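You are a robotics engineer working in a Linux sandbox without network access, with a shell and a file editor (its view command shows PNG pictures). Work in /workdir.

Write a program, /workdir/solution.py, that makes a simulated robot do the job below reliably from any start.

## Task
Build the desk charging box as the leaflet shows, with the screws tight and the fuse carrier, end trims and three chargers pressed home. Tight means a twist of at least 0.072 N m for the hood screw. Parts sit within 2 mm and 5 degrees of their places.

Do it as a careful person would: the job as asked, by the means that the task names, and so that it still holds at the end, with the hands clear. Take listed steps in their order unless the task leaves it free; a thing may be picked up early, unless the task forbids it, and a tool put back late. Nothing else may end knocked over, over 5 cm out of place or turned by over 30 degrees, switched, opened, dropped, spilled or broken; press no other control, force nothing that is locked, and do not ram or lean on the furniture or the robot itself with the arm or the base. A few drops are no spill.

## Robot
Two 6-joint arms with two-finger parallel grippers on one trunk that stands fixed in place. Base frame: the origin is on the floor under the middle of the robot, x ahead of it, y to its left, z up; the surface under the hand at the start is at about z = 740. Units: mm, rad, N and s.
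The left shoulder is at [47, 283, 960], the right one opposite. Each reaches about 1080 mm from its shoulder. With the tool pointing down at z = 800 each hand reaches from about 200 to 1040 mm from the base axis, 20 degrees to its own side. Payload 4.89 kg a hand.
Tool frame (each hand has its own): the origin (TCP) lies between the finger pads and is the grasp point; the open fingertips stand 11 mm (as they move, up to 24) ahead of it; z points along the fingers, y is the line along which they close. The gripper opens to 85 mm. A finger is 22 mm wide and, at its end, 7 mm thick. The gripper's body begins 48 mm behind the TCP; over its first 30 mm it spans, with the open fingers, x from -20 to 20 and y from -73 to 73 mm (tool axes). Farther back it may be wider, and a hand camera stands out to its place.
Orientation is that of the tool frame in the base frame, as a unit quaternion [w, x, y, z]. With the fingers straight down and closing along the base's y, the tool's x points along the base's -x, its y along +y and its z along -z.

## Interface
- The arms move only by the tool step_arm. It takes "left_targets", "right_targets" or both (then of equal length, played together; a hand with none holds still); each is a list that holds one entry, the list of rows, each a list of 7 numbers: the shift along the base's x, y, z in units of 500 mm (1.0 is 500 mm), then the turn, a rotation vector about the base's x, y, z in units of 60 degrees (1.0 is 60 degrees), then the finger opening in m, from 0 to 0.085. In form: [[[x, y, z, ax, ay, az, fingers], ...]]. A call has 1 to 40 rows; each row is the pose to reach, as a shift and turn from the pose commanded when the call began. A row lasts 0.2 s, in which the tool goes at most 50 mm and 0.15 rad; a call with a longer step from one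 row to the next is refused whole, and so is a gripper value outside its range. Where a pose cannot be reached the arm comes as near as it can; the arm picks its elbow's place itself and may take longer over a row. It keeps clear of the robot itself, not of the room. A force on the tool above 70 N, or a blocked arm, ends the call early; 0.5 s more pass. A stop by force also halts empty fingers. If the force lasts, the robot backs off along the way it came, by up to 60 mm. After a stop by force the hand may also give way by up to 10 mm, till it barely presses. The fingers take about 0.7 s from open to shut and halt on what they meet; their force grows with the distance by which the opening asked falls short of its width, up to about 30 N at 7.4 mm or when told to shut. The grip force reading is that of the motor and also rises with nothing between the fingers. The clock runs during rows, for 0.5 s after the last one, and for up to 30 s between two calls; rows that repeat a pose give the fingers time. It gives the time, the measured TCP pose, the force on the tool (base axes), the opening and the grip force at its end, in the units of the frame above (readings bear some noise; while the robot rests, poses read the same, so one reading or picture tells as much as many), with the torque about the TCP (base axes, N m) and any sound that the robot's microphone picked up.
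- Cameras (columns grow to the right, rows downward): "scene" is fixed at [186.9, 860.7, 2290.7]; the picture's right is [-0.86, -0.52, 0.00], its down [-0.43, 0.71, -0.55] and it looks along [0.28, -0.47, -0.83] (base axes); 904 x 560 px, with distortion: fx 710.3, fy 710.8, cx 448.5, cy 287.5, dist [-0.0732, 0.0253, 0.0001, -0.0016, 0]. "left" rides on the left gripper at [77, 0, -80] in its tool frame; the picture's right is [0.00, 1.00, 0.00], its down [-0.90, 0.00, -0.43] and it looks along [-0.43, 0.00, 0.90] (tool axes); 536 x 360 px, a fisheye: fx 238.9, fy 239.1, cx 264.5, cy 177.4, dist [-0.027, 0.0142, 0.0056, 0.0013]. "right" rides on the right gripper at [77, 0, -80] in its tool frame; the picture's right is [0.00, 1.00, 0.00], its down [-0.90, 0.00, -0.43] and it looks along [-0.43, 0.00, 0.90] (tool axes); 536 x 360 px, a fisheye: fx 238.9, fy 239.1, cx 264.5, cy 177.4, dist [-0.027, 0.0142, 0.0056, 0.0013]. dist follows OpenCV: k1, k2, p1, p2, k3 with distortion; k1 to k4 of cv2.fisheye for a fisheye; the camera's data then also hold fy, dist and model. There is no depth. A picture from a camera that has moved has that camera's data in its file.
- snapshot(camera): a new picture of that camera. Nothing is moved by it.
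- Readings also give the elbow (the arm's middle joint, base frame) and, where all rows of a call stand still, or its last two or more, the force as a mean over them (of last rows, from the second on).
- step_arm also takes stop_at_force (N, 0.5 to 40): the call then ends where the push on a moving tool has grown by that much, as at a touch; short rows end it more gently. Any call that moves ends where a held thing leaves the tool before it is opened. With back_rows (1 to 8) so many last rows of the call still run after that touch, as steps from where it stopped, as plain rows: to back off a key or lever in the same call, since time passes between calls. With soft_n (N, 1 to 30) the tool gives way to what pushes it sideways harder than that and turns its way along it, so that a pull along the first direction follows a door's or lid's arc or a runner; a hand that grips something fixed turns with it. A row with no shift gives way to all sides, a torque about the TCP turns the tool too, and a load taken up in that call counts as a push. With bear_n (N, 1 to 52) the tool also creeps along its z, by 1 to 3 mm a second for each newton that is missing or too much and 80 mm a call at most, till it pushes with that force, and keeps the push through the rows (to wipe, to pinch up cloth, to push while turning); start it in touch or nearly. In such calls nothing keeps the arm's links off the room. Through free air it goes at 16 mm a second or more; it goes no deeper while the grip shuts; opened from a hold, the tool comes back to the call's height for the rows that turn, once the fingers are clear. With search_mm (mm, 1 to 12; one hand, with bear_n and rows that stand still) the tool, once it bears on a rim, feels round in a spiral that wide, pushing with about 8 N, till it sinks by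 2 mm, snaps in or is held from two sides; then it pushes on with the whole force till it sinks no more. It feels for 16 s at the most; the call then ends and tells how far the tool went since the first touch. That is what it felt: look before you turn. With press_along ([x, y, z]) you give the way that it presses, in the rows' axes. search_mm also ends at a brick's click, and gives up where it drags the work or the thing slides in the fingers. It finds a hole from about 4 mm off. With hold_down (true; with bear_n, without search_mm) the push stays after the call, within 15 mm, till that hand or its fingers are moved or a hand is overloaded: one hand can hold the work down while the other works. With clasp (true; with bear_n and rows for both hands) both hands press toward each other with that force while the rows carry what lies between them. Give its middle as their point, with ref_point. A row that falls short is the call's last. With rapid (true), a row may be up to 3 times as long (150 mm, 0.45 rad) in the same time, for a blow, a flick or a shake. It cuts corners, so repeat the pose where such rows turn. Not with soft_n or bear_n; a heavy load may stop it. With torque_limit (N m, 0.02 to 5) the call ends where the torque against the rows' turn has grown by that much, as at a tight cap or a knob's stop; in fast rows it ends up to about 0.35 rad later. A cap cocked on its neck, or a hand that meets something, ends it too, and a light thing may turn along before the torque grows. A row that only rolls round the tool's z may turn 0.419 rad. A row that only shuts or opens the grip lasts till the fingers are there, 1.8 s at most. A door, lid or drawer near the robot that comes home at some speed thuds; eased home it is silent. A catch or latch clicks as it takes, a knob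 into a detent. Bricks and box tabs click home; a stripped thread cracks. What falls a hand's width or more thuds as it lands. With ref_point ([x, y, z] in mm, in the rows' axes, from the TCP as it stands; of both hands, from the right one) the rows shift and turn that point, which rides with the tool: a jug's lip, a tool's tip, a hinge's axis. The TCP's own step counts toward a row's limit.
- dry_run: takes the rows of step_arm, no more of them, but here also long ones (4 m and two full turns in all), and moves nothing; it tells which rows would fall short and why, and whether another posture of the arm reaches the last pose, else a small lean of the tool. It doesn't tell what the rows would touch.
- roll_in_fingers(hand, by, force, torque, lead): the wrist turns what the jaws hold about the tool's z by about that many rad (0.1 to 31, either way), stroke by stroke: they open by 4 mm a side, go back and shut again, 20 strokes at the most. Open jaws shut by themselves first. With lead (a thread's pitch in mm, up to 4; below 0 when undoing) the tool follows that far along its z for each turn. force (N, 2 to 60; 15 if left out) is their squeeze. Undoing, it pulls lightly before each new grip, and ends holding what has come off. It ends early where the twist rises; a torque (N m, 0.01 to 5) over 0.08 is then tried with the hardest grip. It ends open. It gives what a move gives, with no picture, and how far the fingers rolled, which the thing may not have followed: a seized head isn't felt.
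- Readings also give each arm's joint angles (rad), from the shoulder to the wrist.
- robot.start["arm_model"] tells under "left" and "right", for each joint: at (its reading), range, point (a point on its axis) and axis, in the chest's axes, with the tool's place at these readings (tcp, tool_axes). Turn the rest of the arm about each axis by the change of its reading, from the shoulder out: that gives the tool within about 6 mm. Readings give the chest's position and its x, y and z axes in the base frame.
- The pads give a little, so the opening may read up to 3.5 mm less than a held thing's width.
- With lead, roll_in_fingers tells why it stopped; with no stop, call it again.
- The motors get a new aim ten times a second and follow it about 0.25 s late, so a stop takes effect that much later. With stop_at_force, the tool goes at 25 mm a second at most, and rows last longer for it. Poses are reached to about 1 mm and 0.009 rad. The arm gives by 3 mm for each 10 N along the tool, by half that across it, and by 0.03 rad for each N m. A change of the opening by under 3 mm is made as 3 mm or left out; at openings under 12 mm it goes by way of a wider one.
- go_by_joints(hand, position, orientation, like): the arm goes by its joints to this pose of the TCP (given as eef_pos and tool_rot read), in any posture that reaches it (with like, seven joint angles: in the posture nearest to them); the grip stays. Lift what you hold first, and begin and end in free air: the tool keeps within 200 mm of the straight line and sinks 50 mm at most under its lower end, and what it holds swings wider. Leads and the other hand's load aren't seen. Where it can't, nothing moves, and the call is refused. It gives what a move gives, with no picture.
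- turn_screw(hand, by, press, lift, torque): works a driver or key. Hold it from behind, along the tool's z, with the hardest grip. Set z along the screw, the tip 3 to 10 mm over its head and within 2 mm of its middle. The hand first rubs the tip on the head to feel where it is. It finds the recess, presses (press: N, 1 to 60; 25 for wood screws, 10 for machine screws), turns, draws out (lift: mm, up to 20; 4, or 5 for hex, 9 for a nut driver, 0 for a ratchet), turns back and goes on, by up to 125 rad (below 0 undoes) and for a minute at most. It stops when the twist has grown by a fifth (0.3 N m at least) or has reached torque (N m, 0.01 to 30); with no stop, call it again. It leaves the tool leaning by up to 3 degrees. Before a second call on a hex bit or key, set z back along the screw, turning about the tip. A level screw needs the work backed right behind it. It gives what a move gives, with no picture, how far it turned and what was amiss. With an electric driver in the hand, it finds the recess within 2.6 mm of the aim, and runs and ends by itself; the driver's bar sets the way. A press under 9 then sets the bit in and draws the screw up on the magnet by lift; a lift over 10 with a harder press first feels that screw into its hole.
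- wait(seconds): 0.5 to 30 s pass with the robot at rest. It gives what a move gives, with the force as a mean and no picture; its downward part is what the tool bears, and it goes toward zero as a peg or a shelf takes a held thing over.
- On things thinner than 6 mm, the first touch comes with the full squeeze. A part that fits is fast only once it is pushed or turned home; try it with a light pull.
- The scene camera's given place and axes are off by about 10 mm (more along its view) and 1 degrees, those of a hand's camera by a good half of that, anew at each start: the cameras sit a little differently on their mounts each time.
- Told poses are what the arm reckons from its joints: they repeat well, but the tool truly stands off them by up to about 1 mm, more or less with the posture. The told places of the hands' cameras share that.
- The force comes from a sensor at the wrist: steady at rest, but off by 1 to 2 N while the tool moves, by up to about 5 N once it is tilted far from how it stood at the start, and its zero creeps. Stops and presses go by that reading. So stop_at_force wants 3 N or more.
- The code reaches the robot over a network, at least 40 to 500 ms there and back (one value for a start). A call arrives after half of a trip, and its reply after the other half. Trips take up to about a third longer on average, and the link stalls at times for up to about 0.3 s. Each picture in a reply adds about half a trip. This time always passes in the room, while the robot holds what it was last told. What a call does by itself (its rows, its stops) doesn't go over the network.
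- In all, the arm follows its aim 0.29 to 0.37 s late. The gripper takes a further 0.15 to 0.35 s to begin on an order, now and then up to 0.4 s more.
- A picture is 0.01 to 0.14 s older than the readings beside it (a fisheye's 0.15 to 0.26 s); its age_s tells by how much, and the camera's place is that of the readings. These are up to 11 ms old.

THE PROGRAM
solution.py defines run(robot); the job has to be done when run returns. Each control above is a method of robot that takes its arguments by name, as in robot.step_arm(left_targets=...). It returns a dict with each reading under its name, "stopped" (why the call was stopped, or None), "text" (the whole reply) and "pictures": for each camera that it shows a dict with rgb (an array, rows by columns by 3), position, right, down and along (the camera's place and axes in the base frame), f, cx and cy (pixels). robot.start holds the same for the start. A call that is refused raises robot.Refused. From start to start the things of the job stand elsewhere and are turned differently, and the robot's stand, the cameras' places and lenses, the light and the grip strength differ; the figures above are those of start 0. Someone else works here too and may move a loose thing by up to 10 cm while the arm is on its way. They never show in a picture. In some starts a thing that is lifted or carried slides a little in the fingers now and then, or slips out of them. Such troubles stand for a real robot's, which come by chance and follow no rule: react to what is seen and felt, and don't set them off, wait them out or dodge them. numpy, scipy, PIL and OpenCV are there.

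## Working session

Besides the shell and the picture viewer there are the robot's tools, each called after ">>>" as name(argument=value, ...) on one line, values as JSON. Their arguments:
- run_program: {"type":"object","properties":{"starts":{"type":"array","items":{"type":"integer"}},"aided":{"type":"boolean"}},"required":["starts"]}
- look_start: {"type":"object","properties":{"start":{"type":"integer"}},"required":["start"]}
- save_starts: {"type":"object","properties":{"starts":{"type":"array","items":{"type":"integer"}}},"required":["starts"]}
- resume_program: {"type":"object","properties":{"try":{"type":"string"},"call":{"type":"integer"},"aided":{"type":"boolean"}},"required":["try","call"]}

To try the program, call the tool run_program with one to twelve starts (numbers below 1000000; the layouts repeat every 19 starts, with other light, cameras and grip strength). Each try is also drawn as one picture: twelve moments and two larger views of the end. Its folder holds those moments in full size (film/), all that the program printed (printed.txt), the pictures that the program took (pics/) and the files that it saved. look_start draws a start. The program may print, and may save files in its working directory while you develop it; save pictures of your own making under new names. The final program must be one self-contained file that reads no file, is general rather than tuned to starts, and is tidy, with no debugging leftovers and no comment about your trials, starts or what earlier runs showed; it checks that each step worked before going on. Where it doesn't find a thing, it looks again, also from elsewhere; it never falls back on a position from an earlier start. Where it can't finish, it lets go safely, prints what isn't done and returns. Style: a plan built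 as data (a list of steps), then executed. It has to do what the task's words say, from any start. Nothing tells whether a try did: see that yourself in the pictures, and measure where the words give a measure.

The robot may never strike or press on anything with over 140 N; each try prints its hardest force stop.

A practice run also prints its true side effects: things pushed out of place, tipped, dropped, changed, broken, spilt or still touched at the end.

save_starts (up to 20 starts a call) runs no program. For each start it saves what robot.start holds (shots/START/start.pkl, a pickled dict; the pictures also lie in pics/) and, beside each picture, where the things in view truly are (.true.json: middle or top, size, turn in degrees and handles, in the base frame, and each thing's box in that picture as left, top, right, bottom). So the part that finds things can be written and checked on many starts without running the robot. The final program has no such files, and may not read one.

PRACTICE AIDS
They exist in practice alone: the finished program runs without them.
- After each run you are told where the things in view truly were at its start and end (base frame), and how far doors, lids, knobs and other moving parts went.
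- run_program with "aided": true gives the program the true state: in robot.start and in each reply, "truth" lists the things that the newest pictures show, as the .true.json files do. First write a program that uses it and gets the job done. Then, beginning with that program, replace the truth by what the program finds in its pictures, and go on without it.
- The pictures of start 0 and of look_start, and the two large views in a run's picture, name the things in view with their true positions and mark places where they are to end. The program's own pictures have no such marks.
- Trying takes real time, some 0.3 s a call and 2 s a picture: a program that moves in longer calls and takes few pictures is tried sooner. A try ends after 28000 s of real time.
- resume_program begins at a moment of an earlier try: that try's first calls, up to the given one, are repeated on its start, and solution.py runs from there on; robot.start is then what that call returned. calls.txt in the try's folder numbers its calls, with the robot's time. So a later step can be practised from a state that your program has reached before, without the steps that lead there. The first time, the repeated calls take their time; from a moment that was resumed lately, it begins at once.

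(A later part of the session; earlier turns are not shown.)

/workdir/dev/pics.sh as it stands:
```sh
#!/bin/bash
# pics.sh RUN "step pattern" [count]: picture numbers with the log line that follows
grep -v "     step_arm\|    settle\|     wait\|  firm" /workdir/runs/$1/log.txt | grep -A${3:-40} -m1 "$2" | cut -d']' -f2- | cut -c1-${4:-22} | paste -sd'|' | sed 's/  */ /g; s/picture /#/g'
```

```bash
cd /workdir; grep "EXP\|search_mm" runs/032_start7/log.txt | sed 's/l \[.*w1[0-9.]* //' | cut -c1-330 | head -70; grep "in hand\|box\|mate" runs/032_start7/log.txt | cut -d']' -f2- | head -24 | paste -sd'|'
```

```text
[385 386s]     step_arm 10 {'bear_n': 9, 'search_mm': 5} g34.7 t 906.2 STOP stopped in row 10 (left hand): it sank and bears again, or is held from two sides; the commanded pose is now the measured one the left tool went since the first touch: [-1.9, 2.0, -0.6] | stopped in row 10 (left hand): it sank and bears again, or is held
[385 386s] EXP search 0 0 [-0.5 -0.2  8.3] [2.2 1.5 5.4] [ 0.   0.2 -0.1]
[386 387s] EXP   up [ 0.4 -0.3 -0.5]
[403 420s]     step_arm 10 {'bear_n': 9, 'search_mm': 5} g34.6 t 946.8  the left tool went since the first touch: [-10.5, 2.5, 1.0]
[403 420s] EXP search 2 0 [ 2.  -0.   3.8] [12.9  1.5  3.3] [-0.1 -5.9  6.3]
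[404 422s] EXP   up [ 0.1 -2.8 -0.2]
[414 450s]     step_arm 10 {'bear_n': 9, 'search_mm': 5} g34.4 t 980.5  the left tool went since the first touch: [-2.9, 2.6, 0.1]
[414 450s] EXP search -2 0 [-1.6 -0.3  3.5] [1.6 2.  3. ] [-1.2 -2.3  8.4]
[415 452s] EXP   up [ 0.2  0.  -1.1]
[429 481s]     step_arm 10 {'bear_n': 9, 'search_mm': 5} g34.2 t 1016.0  the left tool went since the first touch: [-9.5, 3.3, 2.0]
[429 481s] EXP search 3.5 0 [3.7 0.1 3.4] [13.7  2.1  4. ] [ -1.4 -10.    8.4]
[430 483s] EXP   up [ 0.1 -6.1  1.2]
[444 510s]     step_arm 10 {'bear_n': 9, 'search_mm': 5} g34.6 t 1055.2  the left tool went since the first touch: [-9.1, 2.7, 0.2]
[444 510s] EXP search -3.5 0 [-3.1 -0.3  3.2] [6.  1.5 1.8] [-0.8 -6.   9.9]
[445 512s] EXP   up [ 0.9 -3.6  0.3]
[462 540s]     step_arm 10 {'bear_n': 9, 'search_mm': 5} g35.6 t 1095.1  the left tool went since the first touch: [-12.9, -1.7, 1.7]
[462 540s] EXP search 0 2 [0.4 1.1 3.4] [13.4 -2.   3.1] [6.8 4.9 8. ]
[463 541s] EXP   up [1.1 2.8 0.6]
[477 568s]     step_arm 10 {'bear_n': 9, 'search_mm': 5} g34.4 t 1133.2  the left tool went since the first touch: [-7.8, 4.9, 1.3]
[477 568s] EXP search 0 -2 [ 0.2 -1.5  4.2] [9.  2.8 3.2] [ -2.9 -10.1   9.6]
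[478 570s] EXP   up [ 0.5 -7.2  1.3]
[487 592s]     step_arm 10 {'bear_n': 9, 'search_mm': 5} g35.0 t 1163.0  the left tool went since the first touch: [-11.7, -3.0, 0.1]
[487 592s] EXP search 0 3.5 [1.3 3.2 5.9] [12.7 -2.4  3.1] [ 3.  -0.1  6.7]
[488 593s] EXP   up [ 0.   0.  -0.4]
[500 621s]     step_arm 10 {'bear_n': 9, 'search_mm': 5} g34.3 t 1199.5  the left tool went since the first touch: [0.6, 3.1, -4.9]
[500 621s] EXP search 0 -3.5 [ 1.1 -3.8  7.9] [ 0.3 -0.5  1.8] [ 3.1 -1.6  5.3]
[501 622s] EXP   up [-0.1 -0.4  0. ]
[510 641s] EXP jiggle 0 0 [-0.3  0.1  2.9] [-0.6 -0.1  2.5] [-0.9 -0.2  2.5] [-0.4 -0.   2.7] [-0.4 -0.7  2.7]
[511 643s] EXP   up [ 0.4 -0.3 -0.8]
[523 666s] EXP jiggle 2 0 [ 2.1 -0.1  3.2] [ 1.7 -0.3  2.9] [ 1.6 -0.2  2.7] [ 1.3 -0.2  2.9] [ 0.7 -0.7  2.7]
[524 667s] EXP   up [ 0.3  0.  -0.7]
[538 694s] EXP jiggle -2 0 [-1.6  0.   3. ] [-2.6 -0.3  2.9] [-2.6  0.   2.6] [-2.9  0.2  2.5] [ 1.7 -1.1  2.7]
[539 696s] EXP   up [ 0.1 -0.6 -0.6]
[553 722s] EXP jiggle 3.5 0 [ 3.8 -0.1  2.8] [ 3.5 -0.6  2.7] [ 3.4 -0.7  2.8] [ 3.1 -0.5  2.9] [ 1.6 -0.3  3. ]
[554 724s] EXP   up [-0.7 -0.1 -0.2]
[567 747s] EXP jiggle -3.5 0 [-3.1 -0.4  3.5] [-3.3 -0.1  2.7] [-3.5 -0.2  2.5] [-3.5  0.1  2.6] [-0.1 -1.5  2.9]
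[568 749s] EXP   up [ 0.1  0.  -0.8]
[592 786s] EXP jiggle 0 2 [0.7 1.6 3.1] [0.4 1.4 2.7] [0.4 1.4 2.2] [-0.8  1.4  2.4] [ 3.4 -3.   2.5]
[593 787s] EXP   up [ 0.4 -0.8 -0.1]
[608 815s] EXP jiggle 0 -2 [-0.7 -1.9  3.9] [-0.3 -1.8  2.2] [ 0.1 -1.8  2.2] [ 0.1 -1.9  3.5] [-0.9  1.1  1.8]
[609 817s] EXP   up [ 0.5 -0.5 -0.1]
[625 848s] EXP jiggle 0 3.5 [1.9 2.7 8.6] [0.5 3.  6.2] [-0.9  1.9  2.6] [-0.4  1.9  2.6] [ 0.8 -4.2  3. ]
[626 849s] EXP   up [-0.3 -2.2 -0.8]
[636 869s] EXP jiggle 0 -3.5 [ 0.6 -3.4  9.4] [ 0.2 -3.5  7.3] [-0.3 -2.1  4.7] [ 0.5 -2.4  4.9] [0.3 2.5 1.2]
[637 870s] EXP   up [ 0.9  0.5 -1.5]
   in hand 0.67 [ 0.   -0.   -0.57] [-0. -0.  0.]|   in hand 0.69 [-0.   -0.01 -0.27] [0. 0. 0.]|   in hand 0.67 [-0.01  1.68  0.  ] [-0.  0. -0.]|   in hand 0.42 [-0.01 -0.16 -0.  ] [-0.  0. -0.]|   box 0.48 [-0.04 -0.4  -0.  ] [ 0.  -0.   0.1]|   mate [-0.26 -0.3   0.01] [ 0. -0. -0.]|   in hand 0.56 [-0.01 -0.04  0.  ] [-0.  0. -0.]|   box 0.48 [ 0.1   0.18 -0.02] [ 0. -0. -0.]|   mate [-0.32 -0.32  0.01] [ 0. -0.  0.]|   in hand 0.33 [-0.01  8.62  0.85] [12.6  0.  -0. ]|   box 0.45 [ 0.25  0.33 -0.02] [ 0.  -0.  -0.2]|   mate [ 0.28  0.39 -0.  ] [-0.  -0.  -0.1]|   in hand 0.46 [-0.01 -2.96 -6.41] [-5.3  0.  -0. ]|   box 0.44 [0.14 0.   0.  ] [ 0.  -0.   0.1]|   mate [ 0.12 -0.17  0.  ] [ 0.  0. -0.]|   in hand 0.48 [ 0.   -0.02  0.  ] [-0. -0.  0.]|   box 0.47 [-0.09 -0.03  0.01] [ 0.  0. -0.]|   mate [ 0.14  0.15 -0.  ] [-0.  0.  0.]|   in hand 0.45 [-0.   -0.02  0.  ] [-0.  0. -0.]|   box 0.44 [-0.11  0.33  0.  ] [ 0.  -0.   0.1]|   mate [-0.12 -0.19  0.  ] [0. 0. 0.]|   in hand 0.50 [-0.01  0.03 -0.  ] [-0.  0. -0.]|   box 0.47 [-0.07 -0.09 -0.  ] [ 0. -0. -0.]|   mate [-0.04  0.42 -0.  ] [-0. -0. -0.]
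```

```bash
cd /workdir; dev/pics.sh 031_start2 "STEP fit fuse carrier" 70 20;  dev/pics.sh 031_start1 "STEP fit fuse carrier" 70 20
```

```text
 STEP fit fuse carri| take fuse carrier l| #76 left| confirm 0.77 [ 0.| #77 left| in hand 0.78 [-0.| hand over to 12.0 [| #78 left| in hand 0.80 [ 0.| #79 righ| #80 righ| taker sees 0.65 [| #81 righ| in hand 0.69 [-0.| #82 righ| in hand 0.70 [-0.| box 0.60 [-0.06 | mate [-0.46 0.03| #83 righ| in hand 0.61 [ 0.| box 0.61 [ 0.06 | mate [-0.49 0.13| touch [-0.2 -0.6 | bear [ 0.2 -0.4 | bear 16 [ 0.4 -0.| bear 24 [1.5 0.6 | #84 righ| #85 righ| box 0.54 [ 0.21 -| SEAT fuse carrier 0| DONE fit fuse carri| snap 263 {}| STEP press fuse car| #86 righ| box 0.60 [-0.23 | press touch [ 0.3| pressed [0.8 0.5 | PRESSED fuse carrie| press touch [-0.5| pressed [0.4 0.2 | PRESSED fuse carrie| TROUBLE press fuse | STEP fit fuse carri| #87 righ| #88 righ| examine fuse carrie| take fuse carrier r| #89 righ| confirm 0.66 [-0.| #90 righ| in hand 0.69 [ 0.| #91 righ| in hand 0.60 [-0.| box 0.59 [ 0.03 -| mate [ 0.05 -0.12| #92 righ| in hand 0.68 [0. | box 0.59 [ 0.28 | mate [-0.01 -0.15| touch [-0. -0.5 | bear [ 0.3 -0.3 | bear 16 [ 0.5 -0.| bear 24 [1.6 0.6 | #93 righ| #94 righ| box 0.54 [ 0.03 -| SEAT fuse carrier 0| DONE fit fuse carri| snap 310 {}| STEP press fuse car| #95 righ
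 STEP fit fuse carri| take fuse carrier r| #108 rig| confirm 0.72 [ 0.| #109 rig| in hand 0.74 [ 0.| hand over to 12.0 [| #110 rig| in hand 0.79 [ 0.| #111 lef| #112 lef| taker sees 0.57 [| #113 lef| in hand 0.50 [ 0.| #114 lef| in hand 0.56 [0.0| box 0.46 [-0.27 | mate [-0.28 -0.03| #115 lef| in hand 0.60 [ 0.| box 0.48 [-0.12 -| mate [-0.19 0.03| touch [-1. 0.1 | bear [-0.5 -0.3 1| jiggled [-0.9 -0.| jiggled [-0.9 -0.| #116 lef| in hand 0.46 [ 0.| box 0.46 [ 0.06 | mate [-0.19 0.33| #117 lef| in hand 0.60 [ 0.| box 0.48 [ 0.01 | mate [-0.22 0.49| touch [-0.9 0.3 | bear [-0.7 0. 1| jiggled [-0.6 -0.| jiggled [-1.2 -0.| #118 lef| in hand 0.50 [ 0.| box 0.46 [ 0.07 | mate [-0.14 0.43| #119 lef| in hand 0.59 [ 0.| box 0.49 [-0.05 -| mate [-0.18 0.65| touch [-0.2 -0.1 | bear [ 0.2 -0.3 1| jiggled [-0.9 0.| jiggled [-0.4 -0.| TROUBLE fit fuse ca| STEP fit fuse carri| #120 lef| in hand 0.35 [-0.| box 0.41 [ 0.21 | mate [-0.15 -0.02| #121 lef| in hand 0.50 [ 0.| box 0.46 [-0.35 | mate [ 0.1 -0.85| TROUBLE fit fuse ca| STEP fit fuse carri| set aside fuse carr| #122 lef| #123 lef| examine fuse carrie| take fuse carrier l| #124 lef| confirm 0.39 [ 2.| #125 lef| in hand 0.49 [-0.
```

```bash
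cd /workdir && wc src/*.py dev/*.py dev/*.sh && cat dev/build.sh && cat dev/hooks.py dev/full.py
```

```text
   187    713   6370 src/a_geometry.py
   125    748   6283 src/b_shape.py
    95    863   5757 src/c_parts.py
   119    798   6588 src/d_camera.py
   373   2317  19460 src/e_fit.py
   105    744   5724 src/f_screws.py
   119    844   7268 src/f_tchart.py
   152    882   7616 src/g_arm.py
   126    933   6388 src/h_grasps.py
   206   1112   9869 src/i_cell.py
   148    886   7632 src/j_eyes.py
   185   1231  10660 src/j_finder.py
   315   1894  16798 src/k_hands.py
   192   1263  10733 src/m_fitter.py
   178   1028   9262 src/n_screwer.py
    96    461   4032 src/p_plan.py
    44    127   2375 dev/ba.py
    35    313   2032 dev/camlib.py
    35    134   2494 dev/col.py
    81    672   5418 dev/e1.py
    70    602   4810 dev/e1base.py
    14     93    806 dev/e2.py
    30    220   1959 dev/e3.py
    12     43    394 dev/e4.py
     8     23    295 dev/ed.py
    15     59    553 dev/full.py
    98    348   6505 dev/gripfit.py
    16     43   1008 dev/gripscan.py
    60    565   4416 dev/hooks.py
    87    395   6049 dev/lib.py
    26     81   1766 dev/m1.py
    41    141   3426 dev/m2.py
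    33    101   2484 dev/m3.py
    22     90   2102 dev/m4.py
    26     97   1593 dev/ortho.py
    28    106   1134 dev/parfit.py
    26     85   1427 dev/sc1.py
    14     74    915 dev/sc2.py
    17     56    730 dev/sheet.py
    14     78    888 dev/show.py
     9     36    482 dev/t1.py
     5     26    387 dev/t2.py
     9     41    769 dev/t3.py
    32    197   3152 dev/t4.py
     7     30    404 dev/t5.py
     4     10    152 dev/t6.py
    24    105   1423 dev/t7.py
    16     75   1025 dev/t_search.py
    23    138    965 dev/x1.py
    52    382   2941 dev/x2.py
    11    105    712 dev/x3.py
    18     42    856 dev/x4.py
    49    396   2884 dev/xbase.py
     7     51    338 dev/build.sh
     3     16    152 dev/lg.sh
     3     45    289 dev/pics.sh
     3     43    258 dev/steps.sh
  3848  23001 213208 total
#!/bin/bash
# build.sh [extra dev files... | state.pkl]  -> solution.py
cd /workdir; cat src/*.py > solution.py
for f in "$@"; do
  if [[ $f == *.pkl ]]; then echo "_STATE = '$(base64 -w0 $f)'" >> solution.py; else cat $f >> solution.py; fi
done
python3 -c "import ast;ast.parse(open('/workdir/solution.py').read())" && wc -l solution.py


# ======== dev hooks
import time as _time, pickle as _pickle, traceback as _tb, os as _os
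np.set_printoptions(suppress=True, linewidth=200, precision=2)
_T0 = _time.time(); _N = [0, 0]; _LOG = open('log.txt', 'w'); _TRUTH = {}
def log(*a):
    print('[%d %.0fs]' % (_N[0], _time.time() - _T0), *a, file=_LOG, flush=True)
def desc(T): return '%s y%.1f t%.1f' % (T[:3, 3].round(1), heading(T), tilt(T))
def rel(A, B):
    r = inverse(A) @ B; return '%s %s' % (r[:3, 3].round(2), np.degrees(rotation_vector(r)).round(1))
class _Spy:
    def __init__(s, r): s._r = r; s.start = r.start; s.Refused = r.Refused; s.seen = list(r.start.get('truth') or []); s.truth = []
    def __getattr__(s, k):
        f = getattr(s._r, k)
        def g(**kw):
            o = f(**kw); _N[0] += 1; s.last = o
            if o.get('truth'): s.truth = o['truth']; s.seen = o['truth'] + [t for t in getattr(s, 'seen', []) if all(t['name'] != u['name'] or np.linalg.norm(np.subtract(t['centre'], u['centre'])) > 8 for u in o['truth'])]
            if k == 'snapshot': return o
            h = kw.get('hand') or ('left' if 'left_targets' in kw else 'right' if 'right_targets' in kw else None)
            opt = {a: b for a, b in kw.items() if not a.endswith('_targets')}
            n = len(kw[h + '_targets'][0]) if k == 'step_arm' else ''
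            extra = [l for l in o['text'].split('\n') if l and not l.startswith(('left_', 'right_', 'chest', 'time', 'truth')) and 'joints allow' not in l]
            hs = [h] if h else ['left', 'right']
            log('   ', k, n, opt or '', *['%s %s F%s M%s w%s g%s' % (h[0], o[h + '_eef_pos'], o[h + '_wrist_force'], o[h + '_wrist_torque'], o[h + '_gripper_width'], o[h + '_grasp_force']) for h in hs if h + '_eef_pos' in o], 't', o.get('time'), ('STOP ' + str(o['stopped'])) if o['stopped'] else '', ' | '.join(extra)[:600])
            return o
        return g
_picture = Cell.picture
def _pic(self, arm):
    v = _picture(self, arm); v.n = _N[1]; _N[1] += 1
    p = dict(v.picture); p['rgb'] = None
    _pickle.dump(dict(pic=p, png=cv2.imencode('.png', v.picture['rgb'])[1], tool=v.tool, mount=arm.mount, white=arm.white, hand=arm.name, screens=vars(v.screens), opening=arm.opening,
        things=[(t.kind, t.place) for t in self.lying()], held=[(a.held.kind, a.tool @ inverse(a.grip)) for a in self.arms if a.held is not None], truth=getattr(self.robot, 'truth', None), call=_N[0]), open('w%03d.pkl' % v.n, 'wb'))
    log('    picture', v.n, arm.name)
    return v
Cell.picture = _pic
_STATE = None
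def snap(c, **extra):
    idx = lambda t: None if t is None else c.things.index(t)
    d = dict(things=[{k: v for k, v in vars(t).items() if k != 'views'} for t in c.things], room=vars(c.room),
        arms=[dict(mount=a.mount, white=a.white, asked=a.asked, held=idx(a.held), grip=a.grip, width=a.width) for a in c.arms],
        start={k: c.robot.start[k] for k in ('arm_model', 'chest position')}, extra=extra, call=_N[0],
        more={k: v for k, v in vars(c).items() if k not in ('robot', 'left', 'right', 'arms', 'things', 'room') and k in ('table','driver_home','surveyed')})
    _pickle.dump(d, open('state_%04d.pkl' % _N[0], 'wb')); log('snap', _N[0], extra)
def restore(robot, cls):
    import base64
    d = _pickle.loads(base64.b64decode(_STATE)); robot.start = {**d['start'], **robot.start}; _N[0] = d['call']
    c = cls(robot); c.room = Boxes(**d['room']); c.things = [Thing(**t) for t in d['things']]; vars(c).update(d.get('more', {}))
    for a, s in zip(c.arms, d['arms']):
        vars(a).update(s); a.held = None if s['held'] is None else c.things[s['held']]
    c.extra = d['extra']
    return c

_NAME={'charging box foot':'foot','green busbar':'green bar','brown busbar':'brown bar','blue busbar':'blue bar','fuse block':'fuse block','switch module':'switch','socket module':'socket','usb module':'usb','window hood':'hood','fuse carrier':'fuse carrier','hood screw':'screw','end trim':'trim','cube charger':'charger'}
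def versus(c, t):
    """how a thing's believed pose differs from the nearest truth seen"""
    T = [u for u in c.robot.seen if _NAME.get(u['name']) == t.kind]
    if not T: return 'no truth'
    u = min(T, key=lambda u: np.linalg.norm(u['centre'] - t.centre)); k = 360 // len(t.shape.twins)
    return 'd%s yaw %.0f tilt %.0f/%.0f' % ((t.centre - u['centre']).round(1), (heading(t.place) - u['yaw'] + k / 2) % k - k / 2, tilt(t.place), u['tilt'])


def log_done(c, step):
    if step.action == 'survey':
        for t in c.things:
            if t.kind in _NAME.values(): log('VS', t.kind, versus(c, t))
    elif step.kind: log('DONE', step, versus(c, c.seated(step)))
    snap(c)
def run(robot):
    robot = _Spy(robot); c = restore(robot, Builder) if _STATE else Builder(robot)
    try:
        left = c.build(PLAN); c.finish(); print('LEFT %d' % len(left) if left else 'BUILT'); log('END', len(left))
    except Exception:
        log(_tb.format_exc()); print(_tb.format_exc()[-300:])
    snap(c)
```

```bash
cd /workdir && cat src/m_fitter.py src/p_plan.py
```

```text
# ---------------------------------------------------------------- putting parts in their places

SEATED = 1.3    # a part whose top is felt less than this above where it belongs is home


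class Fitter(Hands):
    """Sets parts on the foot and presses them home."""

    def seated(self, step):
        """The part that sits in this step's seat, or None."""
        return next((thing for thing in self.fitted() if thing.kind == step.kind and np.allclose(thing.seat[:2, 3], step.seat[:2])), None)

    def choose(self, kind):
        """The loose part of this kind that is best taken next: one in a hand, one that lies on the box, or the freest."""
        def order(thing):
            if self.holder(thing):
                return -2000.0
            bulk = thing.shape.bulk.at(thing.place)
            if bulk.clearance(self.box_shape().bulk.at(self.one("foot").place)) < 10:
                return -1000.0
            askew = min(tilt(thing.place), 20)
            return askew + min([pick.cost for pick in self.picks(thing)], default=100) + 30 * self.troubles * self.rng.random()

        loose = [thing for thing in self.all(kind) if thing.seat is None]
        return min(loose, key=order) if len(loose) > 1 else loose[0]

    def seat_place(self, seat, mate, views, carried):
        """Where a seat is, going by the whole box and then by the part that takes the new one."""
        self.see_box(views, carried)
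        if mate is None:
            return self.one("foot").place @ seat
        others = Boxes.union([self.screens(mate), carried])
        place = refine(mate.shape, mate.place, views, others, (1, 1, 0.1, 0.001, 0.001, 0.01), reaches=(2, 1.5))
        log("  mate", rel(mate.place, place))
        return place @ inverse(mate.seat) @ seat

    def look_past(self, arm):
        """A picture from the hand that holds a thing, and what that thing hides in it."""
        view = self.picture(arm)
        self.check_hold(arm, view)
        return [view], arm.held.shape.boxes.at(view.tool @ inverse(arm.grip)).grown(0.5)

    def second_opinion(self, arm):
        """Has the other hand look at how the held part sits in the fingers, and at the box under it."""
        thing, other = arm.held, self.other(arm)
        thing.place = arm.tool @ inverse(arm.grip)
        ends = [carry(thing.place, thing.shape.middle + side * 0.8 * thing.shape.high[0] * X) for side in SIDES]
        end, views = min(ends, key=lambda point: np.linalg.norm(point - other.base)), []
        with contextlib.suppress(NoWay):
            for _ in range(2):
                views.append(self.look(end, 190, [view.eye for view in views], other, alone=False))
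        if views:
            before = self.one("foot").place
            self.measure_box(views, thing.shape.boxes.at(thing.place))
            bias = before @ inverse(self.one("foot").place)
            moves = displacements(arm.tool, steps(12, 1.5), [0], steps(9, 1.5), Y, steps(6, 2))
            score, place = hunt(thing.shape, inverse(bias) @ thing.place, views, self.screens(), moves, IN_FINGERS, arm.tool)
            self.place_box(before)
            log("  second opinion %.2f" % score, rel(thing.place, bias @ place))
            if score > trusted(thing.kind):
                arm.grip = inverse(bias @ place) @ arm.tool
        self.go(other, self.home(other), alone=False)

    def aim(self, arm, seat, mate, height):
        """Brings the held part to this height over its seat. Gives the tool's pose for the seat."""
        for attempt in range(4):
            target = self.seat_place(seat, mate, *self.look_past(arm))
            if self.present_hold(arm, target) is None and not self.roomy(arm, target):
                raise Trouble(f"the {arm.held.kind} has slid too far in the fingers")
            over = moved(target @ arm.grip, height * Z)
            distance = gap(arm.tool, over)[0]
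            if distance > 8:
                arm.slide(moved(over, (arm.tool[2, 3] - over[2, 3]) * Z), pace=15)
            arm.settle(over)
            if attempt and distance < 1.5:
                break
        return target @ arm.grip

    def roomy(self, arm, target):
        tool = target @ arm.grip
        return arm.solve(tool) is not None and hand_boxes(arm.width + 3).at(tool).clearance(self.obstacles()) > -0.5

    def jiggle(self, arm, radius):
        """Under a light push, moves the held part round in small circles so that it can drop into its seat."""
        angles = np.linspace(0, 4 * np.pi, 17)
        arm.bear(5, [moved(arm.tool, radius * min(1, a / 3) * np.array([np.cos(a), np.sin(a), 0])) for a in angles] + [arm.tool] * 2)

    def lower(self, arm, goal, entered):
        """Lowers the held part until it rests. Gives how far it stands above its seat."""
        arm.feel(moved(goal, -4 * Z))
        log("  touch", (arm.tool - goal)[:3, 3].round(1))
        arm.bear(8)
        log("  bear", (arm.tool - goal)[:3, 3].round(1), arm.force)
        for radius in (1.0, 2.0):
            if arm.tool[2, 3] - goal[2, 3] > entered:
                self.jiggle(arm, radius)
                log("  jiggled", (arm.tool - goal)[:3, 3].round(1), arm.force)
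        return arm.tool[2, 3] - goal[2, 3]

    def fit(self, step):
        """Takes a part and sets it in its seat; a push fit is pushed in as far as the grip allows."""
        foot, thing, seat = self.one("foot"), self.choose(step.kind), shift(*step.seat)
        self.locate(foot)
        mate = min((t for t in self.fitted() if t.kind == step.mate), key=lambda t: abs(t.seat[0, 3] - seat[0, 3]), default=None)
        ways = [(grasp, foot.place @ seat @ twin) for grasp in grasps_of(thing.kind) if grasp.slant < 31
                for twin in thing.shape.twins]
        before = foot.place
        hold = self.fetch(thing, self.holds(thing, ways))
        arm, turned = hold.arm, inverse(before) @ hold.target
        hover = max(step.depth + 22, self.box_shape().high[2] + 10 - seat[2, 3])
        self.go(arm, moved(foot.place @ turned @ arm.grip, hover * Z))
        entered = step.depth - 2 if step.push_fit else 1.5
        for attempt in range(3):
            goal = self.aim(arm, turned, mate, step.depth + 3)
            height = self.lower(arm, goal, entered)
            if height < entered or (attempt == 2 and height < 5):
                break
            arm.slide(moved(goal, hover * Z), pace=10)
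            if attempt == 2:
                raise Trouble(f"the {thing.kind} does not go into its seat")
            self.second_opinion(arm)
        for force in (16, 24) if step.push_fit else ():
            arm.bear(force)
            log("  bear", force, (arm.tool - goal)[:3, 3].round(1), arm.force)
        felt_right = abs(arm.tool[2, 3] - goal[2, 3]) < 1.3
        self.let_go(arm, hold.play)
        proud = step.depth - 2 if step.push_fit else 0.0
        if not any(self.sits(thing, seat, proud, felt_right) for _ in range(2)):
            raise Trouble(f"the {thing.kind} does not sit in its seat")
        thing.seat, thing.doubtful = seat, False
        self.place_box(foot.place)

    def sits(self, thing, seat, proud, felt_right):
        """Looks whether a part that was let go sits in its seat, or at most this much above it."""
        foot, shape = self.one("foot"), thing.shape
        thing.place = foot.place @ seat
        views = self.close_views(thing)
        self.measure_box(views, shape.boxes.at(thing.place))
        meant, others = foot.place @ seat, self.screens(thing)
        moves = displacements(meant, steps(3, 1.5), steps(3, 1.5), np.arange(0, proud + 8, 1.5),
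                              Y, np.degrees(steps(3, 1.5) / shape.radius))
        score, thing.place = hunt(shape, meant, views, others, moves, (2, 2, 3, 0.02, 0.03, 0.03), meant)
        off = carry(inverse(meant) @ thing.place, shape.boxes.corners()) - shape.boxes.corners()
        astray = abs(off[..., :2]).max() > 3 or off[..., 2].max() > proud + 3
        log("SEAT", thing.kind, "%.2f at seat %.2f" % (score, support(shape, meant, views, others)), rel(meant, thing.place))
        if astray and score > (1.8 if felt_right else 1.25) * support(shape, meant, views, others):
            return False
        return score > 0.7 * trusted(thing.kind)

    def push_down(self, thing, step, along):
        """Presses on a spot of a part's top with the shut fingers. Gives how far it then stands above where it belongs."""
        foot, top = self.one("foot"), thing.seat @ shift(along, 0, thing.shape.high[2])
        ways = [Grasp(turn(Z, yaw) @ shift(z=finger_reach(0)) @ DOWN, 0.0, 0.0) for yaw in range(0, 360, 90)]
        target, obstacles = moved(foot.place @ top, 2 * Z), self.obstacles(thing)
        holds = cheapest(self.hold_with(arm, way, target, obstacles) for arm in self.arms for way in ways)
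        if not holds:
            raise Trouble(f"no hand gets at the {thing.kind} to press it")
        hold = min(holds, key=lambda hold: hold.cost + sum(gap(hold.arm.tool, target @ hold.grasp.tool)) / 400)
        arm, arm.asked = hold.arm, 0.0
        self.go(arm, moved(foot.place @ top @ hold.grasp.tool, (step.depth + 15) * Z))
        self.see_box([self.picture(arm)])
        tool = foot.place @ top @ hold.grasp.tool
        arm.slide(moved(tool, (step.depth + 2) * Z), pace=10)
        touched = arm.feel(moved(tool, -4 * Z), pace=2)
        log("  press touch", (arm.tool - tool)[:3, 3].round(1))
        for attempt, force in enumerate((33, 42) if step.push_fit else (12,)):
            if touched and arm.tool[2, 3] - tool[2, 3] < SEATED and (attempt or not step.push_fit):
                break
            arm.bear(force, [arm.tool] * 15)
            log("  pressed", (arm.tool - tool)[:3, 3].round(1), arm.force)
            arm.slide(moved(tool, max(5, arm.tool[2, 3] - tool[2, 3] + 4) * Z), pace=5)
            touched = arm.feel(moved(tool, -4 * Z), pace=1.5)
        height = arm.tool[2, 3] - tool[2, 3]
        log("PRESSED", thing.kind, touched, "%.1f" % height)
        self.back_out(arm, 40)
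        return height

    def press(self, step):
        """Presses a part home, a bar at both ends, and feels whether it is."""
        thing = self.seated(step)
        self.free_hands()
        self.locate(self.one("foot"))
        spots = (0,) if step.push_fit else (-105, 105)
        heights = [self.push_down(thing, step, along) for along in spots]
        thing.fast = max(heights) < SEATED and min(heights) > -3
        if not thing.fast:
            rise = heights[-1] - heights[0]
            thing.place = thing.place @ shift(np.clip(rise, -4, 4), 0, np.mean(heights)) @ turn(Y, -np.degrees(rise / 210))
            thing.seat, thing.doubtful = None, True
            raise Trouble(f"the {thing.kind} does not go home")


# ---------------------------------------------------------------- the plan

@dataclass(frozen=True)
class Step:
    action: str
    kind: str = ""
    seat: tuple = None      # the part's place in the foot's frame
    depth: float = 0.0      # how far the part goes in on its way to the seat
    mate: str = ""          # the part that takes it, if that is not the foot
    push_fit: bool = False

    def __str__(self):
        return " ".join([self.action.replace("_", " "), self.kind]).strip()


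def pushed_home(kind, seat, depth, mate):
    return [Step(action, kind, seat, depth, mate, True) for action in ("fit", "press")]


SCREW_SEATS = [(x, 15 * side, HOOD_TOP - SCREW_HOME) for x in POSTS for side in SIDES]
PLAN = [
    Step("survey"),
    *[Step(action, colour + " bar", (34, lane, FLOOR), 7) for colour, lane in LANES.items() for action in ("fit", "press")],
    Step("fit", "fuse block", (FUSE_BAY, 0, FLOOR), 7),
    *pushed_home("fuse carrier", (FUSE_BAY, 0, 21.7), 12.3, "fuse block"),
    *[Step("fit", kind, (x, 0, FLOOR), 20) for kind, x in zip(("switch", "socket", "socket", "socket", "usb"), BAYS)],
    Step("fit", "hood", (9.3, 0, FLOOR), 45),
    *[Step("start_screw", "screw", seat) for seat in SCREW_SEATS],
    *[Step("tighten", "screw", seat) for seat in SCREW_SEATS],
    Step("stow_driver"),
    *[step for x in POSTS for step in pushed_home("trim", (x, 0, HOOD_TOP), 7, "hood")],
    *[step for x in BAYS[1:4] for step in pushed_home("charger", (x, 0, 29), 20, "socket")],
]
TRIES = 7


class Builder(Screwer):
    """Works through the plan, always at the first step that is not done."""

    def is_done(self, step):
        if step.action == "survey":
            return self.surveyed
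        if step.action == "stow_driver":
            return self.holder(self.one("driver")) is None
        thing = self.seated(step)
        return thing is not None and (thing.fast or step.action in ("fit", "start_screw"))

    def recover(self):
        """Gets the hands out of the work, and finds what has gone astray."""
        reply = self.robot.wait(seconds=0.5)
        for arm in self.arms:
            arm.read(reply)
            with contextlib.suppress(Trouble):
                arm.check_fingers()
            low = Boxes.union([hand_boxes(arm.opening), arm.load()]).at(arm.tool).bottom()
            if low < CLEAR_HEIGHT + 10:
                self.lift(arm, CLEAR_HEIGHT + 20 - low)
        for thing in self.lying() + [thing for thing in self.things if thing.lost] if self.surveyed else ():
            if thing.lost or (thing.doubtful and thing.kind in PARTS and thing.seat is None and thing.shape.radius < 50):
                self.locate(thing)

    def build(self, plan):
        """Gives the steps that could not be done."""
        failures, shaken = collections.Counter(), False
        while left := [step for step in plan if not self.is_done(step)]:
            step = left[0]
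            self.troubles = failures[step]
            if self.troubles == TRIES:
                break
            try:
                log("STEP", step, step.seat, self.troubles)
                if shaken:
                    self.recover()
                shaken = False
                getattr(self, step.action)(step)
                log_done(self, step)
            except (Trouble, self.robot.Refused) as trouble:
                print(f"{step}: {trouble}")
                log("TROUBLE", step, trouble)
                failures[step], shaken = failures[step] + 1, True
        return left

    def finish(self):
        """Lets go of whatever is still held and takes the hands out of the way."""
        for action in (self.free_hands, self.free_hands, *[functools.partial(self.park, arm) for arm in self.arms]):
            with contextlib.suppress(Trouble, self.robot.Refused):
                action()


def run(robot):
    builder = Builder(robot)
    left = builder.build(PLAN)
    builder.finish()
    print("Not done: " + ", ".join(map(str, left)) if left else "The charging box is built.")
```

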